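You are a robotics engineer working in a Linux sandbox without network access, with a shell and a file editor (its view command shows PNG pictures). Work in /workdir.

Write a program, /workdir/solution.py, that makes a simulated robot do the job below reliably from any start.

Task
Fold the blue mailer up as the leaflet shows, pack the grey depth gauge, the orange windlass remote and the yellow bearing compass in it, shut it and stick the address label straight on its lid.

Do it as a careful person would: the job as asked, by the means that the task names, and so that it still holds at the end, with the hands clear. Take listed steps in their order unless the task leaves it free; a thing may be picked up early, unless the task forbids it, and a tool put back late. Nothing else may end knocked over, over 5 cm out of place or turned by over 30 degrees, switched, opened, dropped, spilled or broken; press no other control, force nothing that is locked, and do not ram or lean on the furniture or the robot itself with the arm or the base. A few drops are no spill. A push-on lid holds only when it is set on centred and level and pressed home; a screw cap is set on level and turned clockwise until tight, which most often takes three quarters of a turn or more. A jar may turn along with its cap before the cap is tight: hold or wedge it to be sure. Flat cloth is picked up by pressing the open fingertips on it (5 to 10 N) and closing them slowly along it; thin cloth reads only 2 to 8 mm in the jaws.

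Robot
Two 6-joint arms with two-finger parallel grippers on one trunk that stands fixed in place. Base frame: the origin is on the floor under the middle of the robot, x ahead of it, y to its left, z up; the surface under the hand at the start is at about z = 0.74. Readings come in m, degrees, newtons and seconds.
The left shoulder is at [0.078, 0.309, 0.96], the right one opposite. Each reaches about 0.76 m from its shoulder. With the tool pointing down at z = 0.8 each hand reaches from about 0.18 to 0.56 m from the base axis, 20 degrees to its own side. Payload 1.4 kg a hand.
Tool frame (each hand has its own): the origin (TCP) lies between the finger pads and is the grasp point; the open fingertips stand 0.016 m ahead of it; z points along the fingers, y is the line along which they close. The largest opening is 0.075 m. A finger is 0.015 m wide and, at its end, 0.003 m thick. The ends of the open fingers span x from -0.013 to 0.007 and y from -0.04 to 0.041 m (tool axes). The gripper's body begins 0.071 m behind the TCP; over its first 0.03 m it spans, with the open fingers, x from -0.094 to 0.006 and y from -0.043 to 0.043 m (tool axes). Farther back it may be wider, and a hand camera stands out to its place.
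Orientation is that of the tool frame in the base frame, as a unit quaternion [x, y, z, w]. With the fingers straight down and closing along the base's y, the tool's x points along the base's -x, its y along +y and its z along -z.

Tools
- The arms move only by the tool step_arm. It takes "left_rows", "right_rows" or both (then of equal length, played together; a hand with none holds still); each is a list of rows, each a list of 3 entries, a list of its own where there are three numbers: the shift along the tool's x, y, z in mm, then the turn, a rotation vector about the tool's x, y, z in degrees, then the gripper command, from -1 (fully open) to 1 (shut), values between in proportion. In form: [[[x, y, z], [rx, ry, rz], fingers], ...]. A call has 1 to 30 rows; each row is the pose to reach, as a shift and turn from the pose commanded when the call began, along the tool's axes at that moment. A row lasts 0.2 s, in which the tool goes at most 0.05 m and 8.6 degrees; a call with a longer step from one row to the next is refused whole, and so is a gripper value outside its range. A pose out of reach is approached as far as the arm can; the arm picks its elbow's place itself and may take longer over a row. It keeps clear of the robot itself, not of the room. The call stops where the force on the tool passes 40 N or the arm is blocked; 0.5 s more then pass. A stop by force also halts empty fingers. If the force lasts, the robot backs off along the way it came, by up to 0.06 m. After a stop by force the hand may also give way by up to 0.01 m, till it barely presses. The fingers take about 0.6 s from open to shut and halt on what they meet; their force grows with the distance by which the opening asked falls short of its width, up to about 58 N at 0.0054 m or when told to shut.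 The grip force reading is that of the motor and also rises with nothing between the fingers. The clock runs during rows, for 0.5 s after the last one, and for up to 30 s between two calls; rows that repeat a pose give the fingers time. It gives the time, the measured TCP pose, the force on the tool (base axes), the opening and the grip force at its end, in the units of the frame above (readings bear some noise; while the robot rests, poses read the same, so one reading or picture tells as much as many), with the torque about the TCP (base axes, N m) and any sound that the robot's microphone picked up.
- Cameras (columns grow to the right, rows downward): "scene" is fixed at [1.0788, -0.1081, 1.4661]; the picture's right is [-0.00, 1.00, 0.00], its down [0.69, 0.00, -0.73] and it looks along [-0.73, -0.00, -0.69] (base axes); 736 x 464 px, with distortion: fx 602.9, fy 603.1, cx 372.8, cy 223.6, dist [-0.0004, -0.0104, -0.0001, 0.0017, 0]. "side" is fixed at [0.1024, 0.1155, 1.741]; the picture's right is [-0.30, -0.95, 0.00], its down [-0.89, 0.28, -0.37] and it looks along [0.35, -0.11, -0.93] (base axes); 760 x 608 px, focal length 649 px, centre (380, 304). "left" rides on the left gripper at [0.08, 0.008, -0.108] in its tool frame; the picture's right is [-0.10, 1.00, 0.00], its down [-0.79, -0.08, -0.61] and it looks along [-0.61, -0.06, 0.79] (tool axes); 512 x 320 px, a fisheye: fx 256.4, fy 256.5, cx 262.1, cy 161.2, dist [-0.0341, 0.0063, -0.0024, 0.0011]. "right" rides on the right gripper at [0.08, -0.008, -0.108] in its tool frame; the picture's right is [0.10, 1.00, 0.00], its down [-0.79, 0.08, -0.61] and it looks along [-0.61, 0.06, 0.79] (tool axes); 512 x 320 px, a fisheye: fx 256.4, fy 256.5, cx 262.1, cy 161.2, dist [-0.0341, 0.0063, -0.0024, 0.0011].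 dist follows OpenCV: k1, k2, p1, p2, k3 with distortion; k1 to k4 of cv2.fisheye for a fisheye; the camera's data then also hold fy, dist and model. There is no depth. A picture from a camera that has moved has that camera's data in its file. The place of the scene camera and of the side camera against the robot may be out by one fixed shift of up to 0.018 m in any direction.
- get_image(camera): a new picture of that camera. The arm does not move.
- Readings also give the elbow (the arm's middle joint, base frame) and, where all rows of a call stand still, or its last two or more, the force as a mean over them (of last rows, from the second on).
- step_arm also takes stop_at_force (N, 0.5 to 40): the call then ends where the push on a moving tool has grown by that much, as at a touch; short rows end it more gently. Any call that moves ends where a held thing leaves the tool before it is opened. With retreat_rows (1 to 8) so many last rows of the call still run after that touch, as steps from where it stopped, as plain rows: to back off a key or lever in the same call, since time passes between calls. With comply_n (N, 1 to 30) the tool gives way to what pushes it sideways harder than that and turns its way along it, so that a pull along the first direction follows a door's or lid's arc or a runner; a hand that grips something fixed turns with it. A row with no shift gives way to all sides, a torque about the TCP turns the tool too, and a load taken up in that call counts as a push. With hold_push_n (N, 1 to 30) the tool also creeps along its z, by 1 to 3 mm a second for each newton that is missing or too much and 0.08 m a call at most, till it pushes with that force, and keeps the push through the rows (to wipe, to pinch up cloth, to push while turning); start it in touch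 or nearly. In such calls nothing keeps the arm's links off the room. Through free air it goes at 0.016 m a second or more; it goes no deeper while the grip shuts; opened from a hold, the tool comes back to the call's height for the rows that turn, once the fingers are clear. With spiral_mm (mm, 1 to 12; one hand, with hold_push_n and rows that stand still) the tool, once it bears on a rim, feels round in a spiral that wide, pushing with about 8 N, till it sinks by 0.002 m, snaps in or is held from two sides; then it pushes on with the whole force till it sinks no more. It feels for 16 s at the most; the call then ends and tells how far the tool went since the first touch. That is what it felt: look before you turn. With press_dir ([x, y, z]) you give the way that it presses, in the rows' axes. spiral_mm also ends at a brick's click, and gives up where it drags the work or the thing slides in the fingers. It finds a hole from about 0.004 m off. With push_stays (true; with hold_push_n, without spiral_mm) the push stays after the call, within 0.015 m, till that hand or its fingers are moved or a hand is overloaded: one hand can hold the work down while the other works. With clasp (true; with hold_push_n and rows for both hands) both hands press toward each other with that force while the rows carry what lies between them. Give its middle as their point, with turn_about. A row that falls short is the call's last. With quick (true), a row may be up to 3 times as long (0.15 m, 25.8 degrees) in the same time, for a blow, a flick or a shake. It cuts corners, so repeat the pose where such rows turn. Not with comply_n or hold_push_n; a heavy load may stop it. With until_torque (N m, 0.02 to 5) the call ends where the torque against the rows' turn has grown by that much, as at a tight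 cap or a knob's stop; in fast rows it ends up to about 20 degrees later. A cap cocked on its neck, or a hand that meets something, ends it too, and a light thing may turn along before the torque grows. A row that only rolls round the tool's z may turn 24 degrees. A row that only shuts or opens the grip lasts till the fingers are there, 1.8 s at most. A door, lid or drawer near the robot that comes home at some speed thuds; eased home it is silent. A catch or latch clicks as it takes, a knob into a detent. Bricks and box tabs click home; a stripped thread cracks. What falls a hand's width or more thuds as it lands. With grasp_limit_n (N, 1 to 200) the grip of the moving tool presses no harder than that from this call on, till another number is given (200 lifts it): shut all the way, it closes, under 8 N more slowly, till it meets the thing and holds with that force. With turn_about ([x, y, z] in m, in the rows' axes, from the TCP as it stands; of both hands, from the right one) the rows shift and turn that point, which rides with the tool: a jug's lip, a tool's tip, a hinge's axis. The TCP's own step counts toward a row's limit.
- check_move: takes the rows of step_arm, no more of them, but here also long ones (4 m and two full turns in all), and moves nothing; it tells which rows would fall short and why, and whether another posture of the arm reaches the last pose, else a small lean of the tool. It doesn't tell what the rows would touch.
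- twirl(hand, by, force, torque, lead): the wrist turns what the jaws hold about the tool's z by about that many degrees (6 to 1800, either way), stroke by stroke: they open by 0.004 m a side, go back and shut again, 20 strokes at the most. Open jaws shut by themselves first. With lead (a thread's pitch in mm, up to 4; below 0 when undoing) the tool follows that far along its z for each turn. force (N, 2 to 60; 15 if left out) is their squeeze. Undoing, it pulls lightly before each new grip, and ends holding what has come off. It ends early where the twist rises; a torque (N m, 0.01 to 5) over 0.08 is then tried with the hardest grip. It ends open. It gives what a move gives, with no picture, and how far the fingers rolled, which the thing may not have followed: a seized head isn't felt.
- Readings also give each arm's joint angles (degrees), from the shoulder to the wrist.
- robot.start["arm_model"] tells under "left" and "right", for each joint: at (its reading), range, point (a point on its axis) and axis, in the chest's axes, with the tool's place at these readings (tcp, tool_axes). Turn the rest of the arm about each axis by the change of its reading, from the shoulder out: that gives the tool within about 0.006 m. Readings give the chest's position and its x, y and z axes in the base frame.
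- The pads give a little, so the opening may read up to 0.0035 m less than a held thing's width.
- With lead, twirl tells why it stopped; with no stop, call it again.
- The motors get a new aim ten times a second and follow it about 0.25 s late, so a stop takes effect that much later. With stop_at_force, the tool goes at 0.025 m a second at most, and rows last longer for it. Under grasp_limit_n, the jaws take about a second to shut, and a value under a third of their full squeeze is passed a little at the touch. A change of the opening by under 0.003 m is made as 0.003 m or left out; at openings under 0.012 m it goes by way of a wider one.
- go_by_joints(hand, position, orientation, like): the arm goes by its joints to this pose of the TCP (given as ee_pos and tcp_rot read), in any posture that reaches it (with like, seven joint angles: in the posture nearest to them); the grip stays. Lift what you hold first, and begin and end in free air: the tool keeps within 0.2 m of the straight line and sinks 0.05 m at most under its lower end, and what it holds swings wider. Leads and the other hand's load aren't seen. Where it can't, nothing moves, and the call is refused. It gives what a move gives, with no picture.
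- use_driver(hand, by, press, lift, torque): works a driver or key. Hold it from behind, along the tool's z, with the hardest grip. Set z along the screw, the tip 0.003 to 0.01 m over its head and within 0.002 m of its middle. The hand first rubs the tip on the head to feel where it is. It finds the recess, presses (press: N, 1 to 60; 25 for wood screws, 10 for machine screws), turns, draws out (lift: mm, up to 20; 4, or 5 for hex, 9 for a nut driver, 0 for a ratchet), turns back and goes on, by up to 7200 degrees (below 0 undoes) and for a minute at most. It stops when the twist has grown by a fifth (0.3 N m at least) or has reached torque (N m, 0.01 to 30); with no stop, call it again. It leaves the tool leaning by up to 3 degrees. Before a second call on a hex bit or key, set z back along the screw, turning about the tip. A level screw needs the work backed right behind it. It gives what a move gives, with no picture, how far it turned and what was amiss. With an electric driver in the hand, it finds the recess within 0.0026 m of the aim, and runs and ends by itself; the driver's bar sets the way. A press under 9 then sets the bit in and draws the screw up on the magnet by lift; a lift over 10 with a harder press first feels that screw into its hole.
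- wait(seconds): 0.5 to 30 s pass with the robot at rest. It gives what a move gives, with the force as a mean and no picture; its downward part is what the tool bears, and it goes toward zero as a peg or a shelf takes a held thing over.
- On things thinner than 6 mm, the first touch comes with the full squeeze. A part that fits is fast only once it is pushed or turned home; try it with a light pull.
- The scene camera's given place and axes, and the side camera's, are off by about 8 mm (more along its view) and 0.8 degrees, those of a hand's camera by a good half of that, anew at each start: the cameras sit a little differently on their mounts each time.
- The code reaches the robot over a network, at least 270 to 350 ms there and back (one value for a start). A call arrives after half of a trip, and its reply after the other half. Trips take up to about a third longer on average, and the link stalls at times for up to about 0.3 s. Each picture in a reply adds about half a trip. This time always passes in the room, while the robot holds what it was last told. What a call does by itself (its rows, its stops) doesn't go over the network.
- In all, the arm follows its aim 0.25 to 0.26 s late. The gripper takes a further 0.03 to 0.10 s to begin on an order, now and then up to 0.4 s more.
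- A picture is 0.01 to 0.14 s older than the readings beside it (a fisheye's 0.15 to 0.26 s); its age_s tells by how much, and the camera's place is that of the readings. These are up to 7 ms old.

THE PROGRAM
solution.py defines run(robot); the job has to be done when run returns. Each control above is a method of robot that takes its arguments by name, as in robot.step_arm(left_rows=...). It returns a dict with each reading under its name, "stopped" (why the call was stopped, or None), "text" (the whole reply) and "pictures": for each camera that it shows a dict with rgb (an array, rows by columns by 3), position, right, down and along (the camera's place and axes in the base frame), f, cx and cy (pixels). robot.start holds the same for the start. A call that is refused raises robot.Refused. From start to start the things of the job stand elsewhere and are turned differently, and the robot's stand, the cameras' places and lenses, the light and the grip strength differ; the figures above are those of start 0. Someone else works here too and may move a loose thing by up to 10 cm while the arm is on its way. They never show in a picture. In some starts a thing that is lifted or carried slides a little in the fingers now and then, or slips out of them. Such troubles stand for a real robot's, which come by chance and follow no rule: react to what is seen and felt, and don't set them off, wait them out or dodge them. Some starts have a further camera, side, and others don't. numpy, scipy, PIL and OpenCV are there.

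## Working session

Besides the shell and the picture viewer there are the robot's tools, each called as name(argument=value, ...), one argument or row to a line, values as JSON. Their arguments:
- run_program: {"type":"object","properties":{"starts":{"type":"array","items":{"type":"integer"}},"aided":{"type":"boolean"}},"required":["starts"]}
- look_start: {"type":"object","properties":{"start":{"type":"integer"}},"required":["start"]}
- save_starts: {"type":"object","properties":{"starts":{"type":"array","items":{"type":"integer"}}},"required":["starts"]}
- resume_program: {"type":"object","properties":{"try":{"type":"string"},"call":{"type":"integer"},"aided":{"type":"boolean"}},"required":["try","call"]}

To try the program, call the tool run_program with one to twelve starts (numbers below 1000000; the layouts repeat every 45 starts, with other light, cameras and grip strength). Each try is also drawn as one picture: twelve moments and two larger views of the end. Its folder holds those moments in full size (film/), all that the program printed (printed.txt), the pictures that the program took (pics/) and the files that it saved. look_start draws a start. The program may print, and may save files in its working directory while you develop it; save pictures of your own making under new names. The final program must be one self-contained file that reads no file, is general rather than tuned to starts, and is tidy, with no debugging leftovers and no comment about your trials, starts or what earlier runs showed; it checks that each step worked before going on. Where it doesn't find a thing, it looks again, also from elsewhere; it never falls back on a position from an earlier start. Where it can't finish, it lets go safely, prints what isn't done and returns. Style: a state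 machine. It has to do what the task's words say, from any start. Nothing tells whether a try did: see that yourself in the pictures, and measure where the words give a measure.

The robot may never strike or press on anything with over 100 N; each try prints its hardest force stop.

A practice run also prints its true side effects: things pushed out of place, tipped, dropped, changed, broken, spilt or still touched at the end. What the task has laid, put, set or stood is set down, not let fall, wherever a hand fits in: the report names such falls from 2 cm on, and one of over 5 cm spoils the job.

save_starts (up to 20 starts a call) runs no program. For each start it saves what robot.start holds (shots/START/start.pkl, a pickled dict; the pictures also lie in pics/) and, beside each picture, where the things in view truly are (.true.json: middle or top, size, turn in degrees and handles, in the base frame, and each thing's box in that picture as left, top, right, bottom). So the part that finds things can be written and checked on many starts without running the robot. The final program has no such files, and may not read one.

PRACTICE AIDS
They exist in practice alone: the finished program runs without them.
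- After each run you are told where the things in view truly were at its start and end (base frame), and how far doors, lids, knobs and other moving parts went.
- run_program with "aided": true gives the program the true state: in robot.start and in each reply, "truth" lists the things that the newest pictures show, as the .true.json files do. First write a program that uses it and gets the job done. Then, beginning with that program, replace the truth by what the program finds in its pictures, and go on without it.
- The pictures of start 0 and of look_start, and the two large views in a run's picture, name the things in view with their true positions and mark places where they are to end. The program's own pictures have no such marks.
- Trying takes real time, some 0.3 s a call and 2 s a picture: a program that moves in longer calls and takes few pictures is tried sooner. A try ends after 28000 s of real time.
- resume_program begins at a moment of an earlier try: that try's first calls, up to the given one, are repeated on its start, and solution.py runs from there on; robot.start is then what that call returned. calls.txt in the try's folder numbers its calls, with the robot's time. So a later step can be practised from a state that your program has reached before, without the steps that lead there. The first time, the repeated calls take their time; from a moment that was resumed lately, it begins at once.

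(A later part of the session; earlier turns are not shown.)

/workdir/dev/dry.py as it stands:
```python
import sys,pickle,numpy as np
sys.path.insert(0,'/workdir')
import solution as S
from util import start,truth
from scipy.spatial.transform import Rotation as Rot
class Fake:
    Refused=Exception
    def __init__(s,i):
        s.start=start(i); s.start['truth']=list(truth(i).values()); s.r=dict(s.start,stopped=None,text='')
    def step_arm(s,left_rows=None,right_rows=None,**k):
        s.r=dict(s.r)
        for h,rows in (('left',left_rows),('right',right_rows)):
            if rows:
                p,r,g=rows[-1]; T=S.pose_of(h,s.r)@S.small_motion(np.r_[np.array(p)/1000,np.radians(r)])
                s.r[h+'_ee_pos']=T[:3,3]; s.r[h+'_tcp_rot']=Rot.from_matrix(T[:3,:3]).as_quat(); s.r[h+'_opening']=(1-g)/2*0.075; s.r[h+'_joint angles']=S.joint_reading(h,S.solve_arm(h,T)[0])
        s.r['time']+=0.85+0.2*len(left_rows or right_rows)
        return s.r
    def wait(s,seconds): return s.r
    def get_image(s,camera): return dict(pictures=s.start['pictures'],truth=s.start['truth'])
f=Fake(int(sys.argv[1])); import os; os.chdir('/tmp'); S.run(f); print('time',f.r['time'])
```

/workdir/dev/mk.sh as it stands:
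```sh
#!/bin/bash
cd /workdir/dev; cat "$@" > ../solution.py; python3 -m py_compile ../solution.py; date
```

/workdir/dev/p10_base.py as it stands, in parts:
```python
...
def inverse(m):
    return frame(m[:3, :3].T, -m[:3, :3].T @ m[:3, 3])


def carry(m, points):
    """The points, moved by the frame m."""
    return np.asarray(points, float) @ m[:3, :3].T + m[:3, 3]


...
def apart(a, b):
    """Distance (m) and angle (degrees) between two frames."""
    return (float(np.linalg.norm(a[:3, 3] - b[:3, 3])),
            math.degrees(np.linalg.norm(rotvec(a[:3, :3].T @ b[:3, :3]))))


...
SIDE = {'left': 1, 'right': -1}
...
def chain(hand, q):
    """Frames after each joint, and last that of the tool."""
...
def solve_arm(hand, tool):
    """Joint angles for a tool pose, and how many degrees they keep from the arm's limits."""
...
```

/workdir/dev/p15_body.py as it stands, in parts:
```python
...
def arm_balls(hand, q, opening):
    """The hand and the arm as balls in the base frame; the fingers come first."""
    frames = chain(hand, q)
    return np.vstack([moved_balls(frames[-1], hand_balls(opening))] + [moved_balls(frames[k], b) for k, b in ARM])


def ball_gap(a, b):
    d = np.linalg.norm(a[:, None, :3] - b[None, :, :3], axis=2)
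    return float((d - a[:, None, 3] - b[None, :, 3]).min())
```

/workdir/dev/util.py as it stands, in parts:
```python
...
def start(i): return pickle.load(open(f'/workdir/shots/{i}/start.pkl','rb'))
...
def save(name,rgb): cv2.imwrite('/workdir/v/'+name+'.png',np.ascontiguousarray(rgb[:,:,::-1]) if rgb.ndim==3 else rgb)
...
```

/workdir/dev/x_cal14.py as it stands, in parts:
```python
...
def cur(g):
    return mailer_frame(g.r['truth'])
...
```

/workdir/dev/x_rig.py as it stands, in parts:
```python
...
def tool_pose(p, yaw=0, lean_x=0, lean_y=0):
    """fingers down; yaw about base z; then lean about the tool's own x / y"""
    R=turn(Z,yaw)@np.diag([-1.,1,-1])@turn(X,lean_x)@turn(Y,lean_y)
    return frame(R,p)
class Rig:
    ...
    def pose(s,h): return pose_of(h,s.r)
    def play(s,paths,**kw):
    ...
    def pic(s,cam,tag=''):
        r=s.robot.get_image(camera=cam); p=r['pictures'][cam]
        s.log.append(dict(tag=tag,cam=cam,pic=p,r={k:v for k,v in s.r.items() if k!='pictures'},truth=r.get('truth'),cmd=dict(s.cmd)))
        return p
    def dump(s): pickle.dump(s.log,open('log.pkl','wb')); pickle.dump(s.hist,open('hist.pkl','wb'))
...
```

run_program(
  starts=[14],
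  aided=true,
)

```text
start 14: the program ran to its end; ended at 72 s after 26 calls; force stops 0; side effects: ml box is still touched; picture: runs/016_start14/film.png
truly, at the start (base frame, m): blue mailer middle [0.394, -0.033, 0.741], turned -76.0 degrees; grey depth gauge middle [0.628, 0.269, 0.758], turned -97.0 degrees; blue mailer inside top [0.397, -0.032, 0.743], turned -76.0 degrees; orange windlass remote middle [0.538, 0.275, 0.758], turned -90.0 degrees; yellow bearing compass middle [0.454, 0.281, 0.758], turned -94.0 degrees; address label middle [0.533, -0.335, 0.815], turned -53.0 degrees; blue mailer front wall middle [0.302, -0.057, 0.741], turned to 0.0 degrees (shut 90.0, open 0.0); blue mailer right front ear middle [0.334, -0.18, 0.741], turned to -0.0 degrees (shut 90.0, open 0.0); blue mailer right outer wall middle [0.427, -0.166, 0.741], turned to 0.0 degrees (shut 90.0, open 0.0); blue mailer right wall top middle [0.436, -0.202, 0.741], turned to 0.0 degrees (shut 90.0, open 0.0); blue mailer right inner wall middle [0.445, -0.237, 0.741], turned to 0.0 degrees (shut 90.0, open 0.0); blue mailer left front ear middle [0.271, 0.067, 0.741], turned to -0.0 degrees (shut 90.0, open 0.0); blue mailer right back ear middle [0.516, -0.134, 0.741], turned to 0.0 degrees (shut 90.0, open 0.0); blue mailer back wall middle [0.486, -0.01, 0.741], turned to -0.0 degrees (shut 90.0, open 0.0); blue mailer left outer wall middle [0.36, 0.099, 0.741], turned to 0.0 degrees (shut 90.0, open 0.0); blue mailer left wall top middle [0.351, 0.135, 0.741], turned to 0.0 degrees (shut 90.0, open 0.0)
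truly, at the end (base frame, m): blue mailer middle [0.395, -0.033, 0.741], turned -75.0 degrees; grey depth gauge middle [0.628, 0.269, 0.758], turned -97.0 degrees; blue mailer inside top [0.398, -0.032, 0.743], turned -75.0 degrees; orange windlass remote middle [0.538, 0.275, 0.758], turned -90.0 degrees; yellow bearing compass middle [0.454, 0.281, 0.758], turned -94.0 degrees; address label middle [0.533, -0.335, 0.815], turned -53.0 degrees; blue mailer front wall middle [0.303, -0.057, 0.742], turned to 0.7 degrees (shut 90.0, open 0.0); blue mailer back wall middle [0.487, -0.009, 0.741], turned to 0.0 degrees (shut 90.0, open 0.0); blue mailer right front ear middle [0.336, -0.18, 0.742], turned to 0.0 degrees (shut 90.0, open 0.0); blue mailer left outer wall middle [0.36, 0.1, 0.741], turned to 0.0 degrees (shut 90.0, open 0.0); blue mailer left back ear middle [0.453, 0.114, 0.742], turned to 0.0 degrees (shut 90.0, open 0.0); blue mailer left wall top middle [0.351, 0.136, 0.741], turned to -0.0 degrees (shut 90.0, open 0.0); blue mailer right outer wall middle [0.429, -0.165, 0.742], turned to 0.0 degrees (shut 90.0, open 0.0); blue mailer left front ear middle [0.272, 0.067, 0.742], turned to 0.0 degrees (shut 90.0, open 0.0); blue mailer lid middle [0.577, 0.014, 0.741], turned to -0.0 degrees (shut 90.0, open 0.0); blue mailer right wall top middle [0.438, -0.201, 0.742], turned to -0.0 degrees (shut 90.0, open 0.0)
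truly, parts that move: blue mailer front wall turns from 90 (shut) to 0 (open) degrees: 0 at the start, 0 to 0.7 on the way, 0.7 at the end; blue mailer right front ear turns from 90 (shut) to 0 (open) degrees: -0 at the start, -0 to -0 on the way, 0 at the end; blue mailer right outer wall turns from 90 (shut) to 0 (open) degrees: 0 at the start, 0 to 0 on the way, 0 at the end; blue mailer right wall top turns from 90 (shut) to 0 (open) degrees: 0 at the start, 0 to 0 on the way, -0 at the end; blue mailer right inner wall turns from 90 (shut) to 0 (open) degrees: 0 at the start, 0 to 0 on the way, 0 at the end; blue mailer left front ear turns from 90 (shut) to 0 (open) degrees: -0 at the start, -0 to -0 on the way, 0 at the end; blue mailer right back ear turns from 90 (shut) to 0 (open) degrees: 0 at the start, 0 to 0 on the way, 0 at the end; blue mailer back wall turns from 90 (shut) to 0 (open) degrees: -0 at the start, -0 to -0 on the way, 0 at the end
down r tips [-142.6  -34.3    3.1] [-142.6  -34.3    3.1] op 0.0 g 45 F [-1.8 -0.5  5.4]   box [0. 0. 1.] -76.0 0
edge r tips [-132.1  -36.8    4. ] [-132.1  -36.8    4. ] op 0.0 g 45 F [-4.3 -1.1 -0.5]   box [0. 0. 1.] -76.0 0
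20 r tips [-95.2 -28.7  35.3] [-95.2 -28.7  35.3] op 0.0 g 46 F [ 0.4  0.  -0.8] front wall 1  box [ 1. -0.  1.] -75.0 0
50 r tips [-100.1  -36.1   50.2] [-100.1  -36.1   50.2] op 0.0 g 45 F [ 0.1 -0.   0.2] front wall 1  box [ 1. -0.  1.] -75.0 0
60 r tips [-96.  -35.4  43.9] [-96.  -35.4  43.9] op 0.0 g 45 F [-1.   0.   0.8] front wall 1  box [ 1. -0.  1.] -75.0 0
60 r tips [-94.7 -35.2  43.5] [-94.7 -35.2  43.5] op 0.0 g 45 F [-1.6 -0.8  0.5] front wall 1  box [ 1. -0.  1.] -75.0 0
back r tips [-117.   -34.    10.2] [-117.   -34.    10.2] op 0.0 g 46 F [-0.3 -0.2  1. ] front wall 1  box [ 1. -0.  1.] -75.0 0
wait r tips [-117.1  -34.    10.2] [-117.1  -34.    10.2] op 0.0 g 46 F [-0.6  1.1  0.5] front wall 1  box [ 1. -0.  1.] -75.0 0
90 r tips [-69.5 -35.3  50.5] [-69.5 -35.3  50.5] op 0.0 g 45 F [-0.7 -0.8  0.3] front wall 1  box [ 1. -0.  1.] -75.0 0
back r tips [-117.9  -35.5    9.5] [-117.9  -35.5    9.5] op 0.0 g 46 F [ 0.  -0.4  0.6] front wall 1  box [ 1. -0.  1.] -75.0 0
wait r tips [-118.   -35.4    9.4] [-118.   -35.4    9.4] op 0.0 g 45 F [ 0.1 -0.2 -0.5] front wall 1  box [ 1. -0.  1.] -75.0 0
110 r tips [-53.  -34.7  47.6] [-53.  -34.7  47.6] op 0.0 g 45 F [-0.1 -1.1 -0.1] front wall 1  box [ 1. -0.  1.] -75.0 0
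back r tips [-116.9  -34.    10.6] [-116.9  -34.    10.6] op 0.0 g 46 F [ 0.3  0.2 -0.3] front wall 1  box [ 1. -0.  1.] -75.0 0
wait r tips [-117.1  -34.    10.6] [-117.1  -34.    10.6] op 0.0 g 46 F [-0.1  0.1  0.3] front wall 1  box [ 1. -0.  1.] -75.0 0
130 r tips [-38.1 -34.3  39.4] [-38.1 -34.3  39.4] op 0.0 g 46 F [-0.8 -0.1  0.2] front wall 1  box [ 1. -0.  1.] -75.0 0
back r tips [-117.4  -33.7   10.9] [-117.4  -33.7   10.9] op 0.0 g 45 F [ 0.3 -0.4  0.6] front wall 1  box [ 1. -0.  1.] -75.0 0
wait r tips [-117.5  -33.8   10.9] [-117.5  -33.8   10.9] op 0.0 g 45 F [ 0.2 -0.3  0.6] front wall 1  box [ 1. -0.  1.] -75.0 0
```

```bash
cd /workdir/dev
python3 - <<'EOF'
from util import *
ims=[cv2.resize(start(i)['pictures']['scene']['rgb'],(320,200),interpolation=cv2.INTER_AREA) for i in range(1,41,2)]
save('a',np.vstack([np.hstack(ims[j:j+5]) for j in range(0,20,5)]))
EOF
```

```text
(no output)
```

View /workdir/v/a.png

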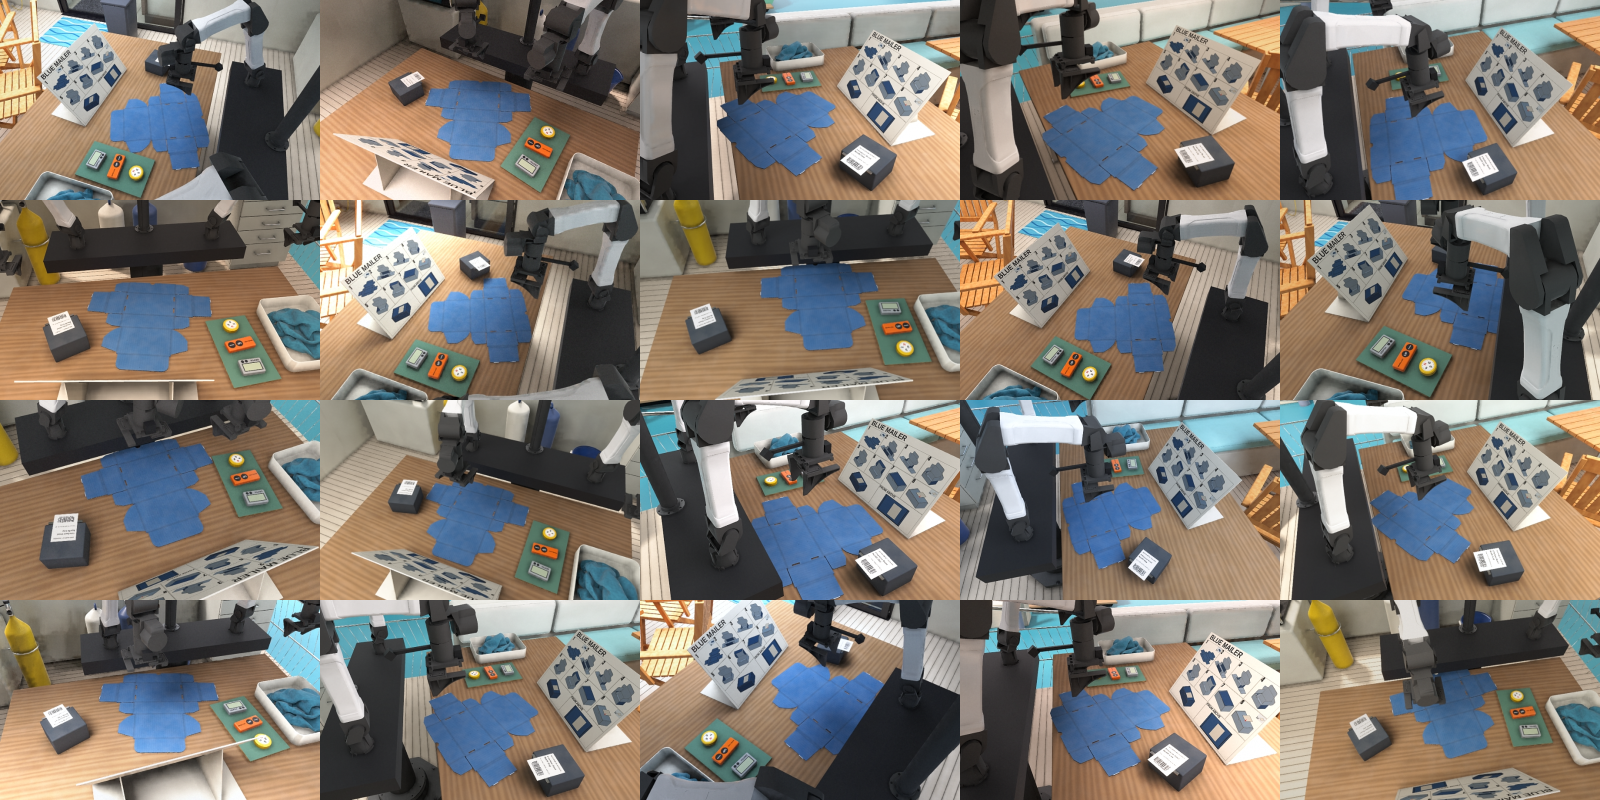

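```bash
cd /workdir/dev; cat > e10.py <<'EOF'
def slab_gap(b): return (np.linalg.norm(np.maximum(abs(b[:,:3]-(0.0325,0,0.84))-(0.1325,0.43,0.025),0),axis=1)-b[:,3]).min()
def run(robot):
    g=Rig(robot); M=cur(g); rng=np.random.default_rng(1)
    g.pic('scene'); g.pic('side')
    for h in SIDE: g.pic(h,'start')
    q={h:solve_arm(h,g.cmd[h])[0] for h in SIDE}
    def ok(qs):
        B={h:arm_balls(h,qs[h],0.075) for h in SIDE}
        for h in SIDE:
            b=B[h][:80]; l=carry(inverse(M),b[:,:3])
            if (l[:,2]-b[:,3]<np.where((abs(l[:,1])<0.2),0.025,0.1)).any() or l[:,0].max()>0.28 or slab_gap(b)<0.02 or ball_gap(b,B[h][80:86])<0.02: return False
        return ball_gap(B['left'],B['right'])>0.03
    def sample(h):
        while True:
            T=M@tool_pose((rng.uniform(-.13,.2),SIDE[h]*rng.uniform(-.02,.26),rng.uniform(.04,.17)),rng.uniform(-180,180),rng.uniform(-45,45),rng.uniform(-40,35))
            qq,m=solve_arm(h,T); C=carry(T,(0.08,0,-0.108)); d=T[:3,:3]@np.array([-.61,0,.79])
            if m<6 or d[2]>-0.45 or T[2,2]>-0.6: continue
            l=carry(inverse(M),C+d*(0.74-C[2])/d[2])
            if -0.1<l[0]<0.2 and abs(l[1])<0.16: return qq
    def move(new):
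        n=max(max(apart(chain(h,q[h])[-1],chain(h,new[h])[-1])[0]/0.03,abs(new[h]-q[h]).sum()/9,abs(new[h]-q[h]).max()/5) for h in SIDE); n=int(n)+1
        g.play({h:[(chain(h,q[h]+(new[h]-q[h])*min(1,(i+1)/n))[-1],0.075) for i in range(n+1)] for h in SIDE}); q.update(new)
    for k in range(20):
        while True:
            new={h:sample(h) for h in SIDE}
            if ok(new) and all(ok({h:q[h]+(new[h]-q[h])*t for h in SIDE}) for t in np.linspace(0.1,0.9,12)): break
        move(new)
        for h in SIDE: g.pic(h,k)
        if k%4==3:
            last={h:np.sign(q[h]-solve_arm(h,g.pose(h))[0]) for h in SIDE}; base=dict(q)
            move({h:base[h]+1.5*last[h] for h in SIDE}); move(base)
            for h in SIDE: g.pic(h,k+0.5)
    g.pic('scene'); g.dump()
EOF
./mk.sh p10_base.py p15_body.py p20_model.py x_rig.py e10.py; time python3 dry.py 14 | grep -E "CHECK|UNREACH|time";  time python3 dry.py 0 | grep -E "CHECK|UNREACH|time"; time python3 dry.py 17 | grep -E "CHECK|UNREACH|time"
```

```text
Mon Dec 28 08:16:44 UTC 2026Traceback (most recent call last):
  File "/workdir/dev/dry.py", line 20, in <module>
    f=Fake(int(sys.argv[1])); import os; os.chdir('/tmp'); S.run(f); print('time',f.r['time'])
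                                                           ~~~~~^^^
  File "/workdir/solution.py", line 293, in run
    g=Rig(robot); M=cur(g); rng=np.random.default_rng(1)
                    ^^^
NameError: name 'cur' is not defined. Did you mean: 'chr'?

real	0m0.392s
user	0m0.528s
sys	0m0.052s
Traceback (most recent call last):
  File "/workdir/dev/dry.py", line 20, in <module>
    f=Fake(int(sys.argv[1])); import os; os.chdir('/tmp'); S.run(f); print('time',f.r['time'])
                                                           ~~~~~^^^
  File "/workdir/solution.py", line 293, in run
    g=Rig(robot); M=cur(g); rng=np.random.default_rng(1)
                    ^^^
NameError: name 'cur' is not defined. Did you mean: 'chr'?

real	0m0.400s
user	0m0.527s
sys	0m0.046s
Traceback (most recent call last):
  File "/workdir/dev/dry.py", line 20, in <module>
    f=Fake(int(sys.argv[1])); import os; os.chdir('/tmp'); S.run(f); print('time',f.r['time'])
                                                           ~~~~~^^^
  File "/workdir/solution.py", line 293, in run
    g=Rig(robot); M=cur(g); rng=np.random.default_rng(1)
                    ^^^
NameError: name 'cur' is not defined. Did you mean: 'chr'?

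real	0m0.392s
user	0m0.525s
sys	0m0.043s
```

```bash
cd /workdir/dev; ./mk.sh p10_base.py p15_body.py p20_model.py x_rig.py x_cal14.py e10.py; for s in 14 0 17; do timeout 100 python3 dry.py $s | grep -E "CHECK|UNREACH|time"; echo $s; done
```

```text
time 141.95000000000002
14
time 137.14999999999998
0
time 139.89999999999998
17
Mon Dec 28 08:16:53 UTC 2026
```

run_program(
  starts=[14,0,17],
  aided=true,
)

```text
start 14: the program ran to its end; ended at 167 s after 90 calls; force stops 0; side effects: none; picture: runs/017_start14/film.png
truly, at the start (base frame, m): blue mailer middle [0.394, -0.033, 0.741], turned -76.0 degrees; grey depth gauge middle [0.628, 0.269, 0.758], turned -97.0 degrees; blue mailer inside top [0.397, -0.032, 0.743], turned -76.0 degrees; orange windlass remote middle [0.538, 0.275, 0.758], turned -90.0 degrees; yellow bearing compass middle [0.454, 0.281, 0.758], turned -94.0 degrees; address label middle [0.533, -0.335, 0.815], turned -53.0 degrees; blue mailer front wall middle [0.302, -0.057, 0.741], turned to 0.0 degrees (shut 90.0, open 0.0); blue mailer right front ear middle [0.334, -0.18, 0.741], turned to -0.0 degrees (shut 90.0, open 0.0); blue mailer right outer wall middle [0.427, -0.166, 0.741], turned to 0.0 degrees (shut 90.0, open 0.0); blue mailer right wall top middle [0.436, -0.202, 0.741], turned to 0.0 degrees (shut 90.0, open 0.0); blue mailer right inner wall middle [0.445, -0.237, 0.741], turned to 0.0 degrees (shut 90.0, open 0.0); blue mailer left front ear middle [0.271, 0.067, 0.741], turned to -0.0 degrees (shut 90.0, open 0.0); blue mailer right back ear middle [0.516, -0.134, 0.741], turned to 0.0 degrees (shut 90.0, open 0.0); blue mailer back wall middle [0.486, -0.01, 0.741], turned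 to -0.0 degrees (shut 90.0, open 0.0); blue mailer left outer wall middle [0.36, 0.099, 0.741], turned to 0.0 degrees (shut 90.0, open 0.0); blue mailer left wall top middle [0.351, 0.135, 0.741], turned to 0.0 degrees (shut 90.0, open 0.0)
truly, at the end (base frame, m): blue mailer middle [0.394, -0.033, 0.741], turned -76.0 degrees; grey depth gauge middle [0.628, 0.269, 0.758], turned -97.0 degrees; blue mailer inside top [0.397, -0.032, 0.743], turned -76.0 degrees; orange windlass remote middle [0.538, 0.275, 0.758], turned -90.0 degrees; yellow bearing compass middle [0.454, 0.281, 0.758], turned -94.0 degrees; address label middle [0.533, -0.335, 0.815], turned -53.0 degrees; blue mailer front wall middle [0.302, -0.057, 0.741], turned to 0.0 degrees (shut 90.0, open 0.0); blue mailer left outer wall middle [0.36, 0.099, 0.741], turned to 0.0 degrees (shut 90.0, open 0.0); blue mailer left wall top middle [0.351, 0.135, 0.741], turned to 0.0 degrees (shut 90.0, open 0.0); blue mailer left inner wall middle [0.342, 0.17, 0.741], turned to 0.0 degrees (shut 90.0, open 0.0); blue mailer right front ear middle [0.334, -0.18, 0.741], turned to -0.0 degrees (shut 90.0, open 0.0); blue mailer left back ear middle [0.453, 0.113, 0.741], turned to 0.0 degrees (shut 90.0, open 0.0); blue mailer right outer wall middle [0.427, -0.166, 0.741], turned to 0.0 degrees (shut 90.0, open 0.0); blue mailer left front ear middle [0.271, 0.067, 0.741], turned to -0.0 degrees (shut 90.0, open 0.0); blue mailer right wall top middle [0.436, -0.202, 0.741], turned to 0.0 degrees (shut 90.0, open 0.0); blue mailer back wall middle [0.486, -0.01, 0.741], turned to -0.0 degrees (shut 90.0, open 0.0)
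truly, parts that move: blue mailer front wall turns from 90 (shut) to 0 (open) degrees: 0 at the start, 0 to 0 on the way, 0 at the end; blue mailer right front ear turns from 90 (shut) to 0 (open) degrees: -0 at the start, -0 to -0 on the way, -0 at the end; blue mailer right outer wall turns from 90 (shut) to 0 (open) degrees: 0 at the start, 0 to 0 on the way, 0 at the end; blue mailer right wall top turns from 90 (shut) to 0 (open) degrees: 0 at the start, 0 to 0 on the way, 0 at the end; blue mailer right inner wall turns from 90 (shut) to 0 (open) degrees: 0 at the start, 0 to 0 on the way, 0 at the end; blue mailer left front ear turns from 90 (shut) to 0 (open) degrees: -0 at the start, -0 to -0 on the way, -0 at the end; blue mailer right back ear turns from 90 (shut) to 0 (open) degrees: 0 at the start, 0 to 0 on the way, 0 at the end; blue mailer back wall turns from 90 (shut) to 0 (open) degrees: -0 at the start, -0 to -0 on the way, -0 at the end

start 0: the program ran to its end; ended at 162 s after 90 calls; force stops 0; side effects: none; picture: runs/017_start0/film.png
truly, at the start (base frame, m): blue mailer middle [0.36, -0.149, 0.741], turned -104.0 degrees; grey depth gauge middle [0.573, 0.156, 0.758], turned -101.0 degrees; blue mailer inside top [0.364, -0.15, 0.743], turned -104.0 degrees; orange windlass remote middle [0.484, 0.169, 0.758], turned -94.0 degrees; yellow bearing compass middle [0.4, 0.181, 0.758], turned -98.0 degrees; address label middle [0.46, -0.393, 0.815], turned -123.0 degrees; blue mailer right outer wall middle [0.327, -0.282, 0.741], turned to 0.0 degrees (shut 90.0, open 0.0); blue mailer front wall middle [0.268, -0.126, 0.741], turned to 0.0 degrees (shut 90.0, open 0.0); blue mailer right front ear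 middle [0.238, -0.25, 0.741], turned to -0.0 degrees (shut 90.0, open 0.0); blue mailer right wall top middle [0.318, -0.318, 0.741], turned to 0.0 degrees (shut 90.0, open 0.0); blue mailer back wall middle [0.452, -0.172, 0.741], turned to -0.0 degrees (shut 90.0, open 0.0); blue mailer right back ear middle [0.42, -0.295, 0.741], turned to 0.0 degrees (shut 90.0, open 0.0); blue mailer right inner wall middle [0.309, -0.353, 0.741], turned to 0.0 degrees (shut 90.0, open 0.0); blue mailer left outer wall middle [0.393, -0.016, 0.741], turned to 0.0 degrees (shut 90.0, open 0.0); blue mailer left front ear middle [0.299, -0.003, 0.741], turned to -0.0 degrees (shut 90.0, open 0.0); blue mailer right lid wing middle [0.515, -0.308, 0.741], turned to 0.0 degrees (shut 90.0, open 0.0)
truly, at the end (base frame, m): blue mailer middle [0.36, -0.149, 0.741], turned -104.0 degrees; grey depth gauge middle [0.573, 0.156, 0.758], turned -101.0 degrees; blue mailer inside top [0.364, -0.15, 0.743], turned -104.0 degrees; orange windlass remote middle [0.484, 0.169, 0.758], turned -94.0 degrees; yellow bearing compass middle [0.4, 0.181, 0.758], turned -98.0 degrees; address label middle [0.46, -0.393, 0.815], turned -123.0 degrees; blue mailer back wall middle [0.452, -0.172, 0.741], turned to -0.0 degrees (shut 90.0, open 0.0); blue mailer right outer wall middle [0.327, -0.282, 0.741], turned to 0.0 degrees (shut 90.0, open 0.0); blue mailer front wall middle [0.268, -0.126, 0.741], turned to 0.0 degrees (shut 90.0, open 0.0); blue mailer right back ear middle [0.42, -0.295, 0.741], turned to 0.0 degrees (shut 90.0, open 0.0); blue mailer right wall top middle [0.318, -0.318, 0.741], turned to 0.0 degrees (shut 90.0, open 0.0); blue mailer right front ear middle [0.238,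 -0.25, 0.741], turned to -0.0 degrees (shut 90.0, open 0.0); blue mailer left inner wall middle [0.41, 0.055, 0.741], turned to 0.0 degrees (shut 90.0, open 0.0); blue mailer left wall top middle [0.402, 0.02, 0.741], turned to 0.0 degrees (shut 90.0, open 0.0); blue mailer left outer wall middle [0.393, -0.016, 0.741], turned to 0.0 degrees (shut 90.0, open 0.0); blue mailer right inner wall middle [0.309, -0.353, 0.741], turned to 0.0 degrees (shut 90.0, open 0.0)
truly, parts that move: blue mailer right outer wall turns from 90 (shut) to 0 (open) degrees: 0 at the start, 0 to 0 on the way, 0 at the end; blue mailer front wall turns from 90 (shut) to 0 (open) degrees: 0 at the start, 0 to 0 on the way, 0 at the end; blue mailer right front ear turns from 90 (shut) to 0 (open) degrees: -0 at the start, -0 to -0 on the way, -0 at the end; blue mailer right wall top turns from 90 (shut) to 0 (open) degrees: 0 at the start, 0 to 0 on the way, 0 at the end; blue mailer back wall turns from 90 (shut) to 0 (open) degrees: -0 at the start, -0 to -0 on the way, -0 at the end; blue mailer right back ear turns from 90 (shut) to 0 (open) degrees: 0 at the start, 0 to 0 on the way, 0 at the end; blue mailer right inner wall turns from 90 (shut) to 0 (open) degrees: 0 at the start, 0 to 0 on the way, 0 at the end; blue mailer left outer wall turns from 90 (shut) to 0 (open) degrees: 0 at the start, 0 to 0 on the way, 0 at the end

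start 17: the program ran to its end; ended at 171 s after 89 calls; force stops 0; side effects: none; picture: runs/017_start17/film.png
truly, at the start (base frame, m): blue mailer middle [0.394, -0.206, 0.741], turned -64.0 degrees; grey depth gauge middle [0.665, 0.111, 0.758], turned -97.0 degrees; blue mailer inside top [0.397, -0.204, 0.743], turned -64.0 degrees; orange windlass remote middle [0.575, 0.117, 0.758], turned -90.0 degrees; yellow bearing compass middle [0.49, 0.122, 0.758], turned -94.0 degrees; address label middle [0.564, -0.504, 0.815], turned -96.0 degrees; blue mailer front wall middle [0.309, -0.248, 0.741], turned to 0.0 degrees (shut 90.0, open 0.0); blue mailer left front ear middle [0.253, -0.133, 0.741], turned to -0.0 degrees (shut 90.0, open 0.0); blue mailer right front ear middle [0.367, -0.362, 0.741], turned to -0.0 degrees (shut 90.0, open 0.0); blue mailer left outer wall middle [0.333, -0.083, 0.741], turned to 0.0 degrees (shut 90.0, open 0.0); blue mailer right outer wall middle [0.455, -0.328, 0.741], turned to 0.0 degrees (shut 90.0, open 0.0); blue mailer back wall middle [0.479, -0.163, 0.741], turned to -0.0 degrees (shut 90.0, open 0.0); blue mailer left wall top middle [0.316, -0.05, 0.741], turned to 0.0 degrees (shut 90.0, open 0.0); blue mailer right wall top middle [0.471, -0.361, 0.741], turned to 0.0 degrees (shut 90.0, open 0.0); blue mailer left back ear middle [0.421, -0.05, 0.741], turned to 0.0 degrees (shut 90.0, open 0.0); blue mailer left inner wall middle [0.3, -0.018, 0.741], turned to 0.0 degrees (shut 90.0, open 0.0)
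truly, at the end (base frame, m): blue mailer middle [0.394, -0.206, 0.741], turned -64.0 degrees; grey depth gauge middle [0.665, 0.111, 0.758], turned -97.0 degrees; blue mailer inside top [0.397, -0.204, 0.743], turned -64.0 degrees; orange windlass remote middle [0.575, 0.117, 0.758], turned -90.0 degrees; yellow bearing compass middle [0.49, 0.122, 0.758], turned -94.0 degrees; address label middle [0.564, -0.504, 0.815], turned -96.0 degrees; blue mailer left inner wall middle [0.3, -0.018, 0.741], turned to 0.0 degrees (shut 90.0, open 0.0); blue mailer left back ear middle [0.421, -0.05, 0.741], turned to 0.0 degrees (shut 90.0, open 0.0); blue mailer left wall top middle [0.316, -0.05, 0.741], turned to 0.0 degrees (shut 90.0, open 0.0); blue mailer front wall middle [0.309, -0.248, 0.741], turned to 0.0 degrees (shut 90.0, open 0.0); blue mailer left outer wall middle [0.333, -0.083, 0.741], turned to 0.0 degrees (shut 90.0, open 0.0); blue mailer left lid wing middle [0.511, -0.017, 0.741], turned to 0.0 degrees (shut 90.0, open 0.0); blue mailer back wall middle [0.479, -0.163, 0.741], turned to -0.0 degrees (shut 90.0, open 0.0); blue mailer right front ear middle [0.367, -0.362, 0.741], turned to -0.0 degrees (shut 90.0, open 0.0); blue mailer left front ear middle [0.253, -0.133, 0.741], turned to -0.0 degrees (shut 90.0, open 0.0); blue mailer right outer wall middle [0.455, -0.328, 0.741], turned to 0.0 degrees (shut 90.0, open 0.0)
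truly, parts that move: blue mailer front wall turns from 90 (shut) to 0 (open) degrees: 0 at the start, 0 to 0 on the way, 0 at the end; blue mailer left front ear turns from 90 (shut) to 0 (open) degrees: -0 at the start, -0 to -0 on the way, -0 at the end; blue mailer right front ear turns from 90 (shut) to 0 (open) degrees: -0 at the start, -0 to -0 on the way, -0 at the end; blue mailer left outer wall turns from 90 (shut) to 0 (open) degrees: 0 at the start, 0 to 0 on the way, 0 at the end; blue mailer right outer wall turns from 90 (shut) to 0 (open) degrees: 0 at the start, 0 to 0 on the way, 0 at the end; blue mailer back wall turns from 90 (shut) to 0 (open) degrees: -0 at the start, -0 to -0 on the way, -0 at the end; blue mailer left wall top turns from 90 (shut) to 0 (open) degrees: 0 at the start, 0 to 0 on the way, 0 at the end; blue mailer right wall top turns from 90 (shut) to 0 (open) degrees: 0 at the start, 0 to 0 on the way, 0 at the end
CHECK ['left', 'right'] ik 7 gap 109 slab 7 [array([ 0.2873, -0.1764,  0.8002]), array([ 0.4291, -0.3594,  0.9045])]
```

```bash
ls /workdir/runs | tail -3
```

```text
017_start0
017_start14
017_start17
```

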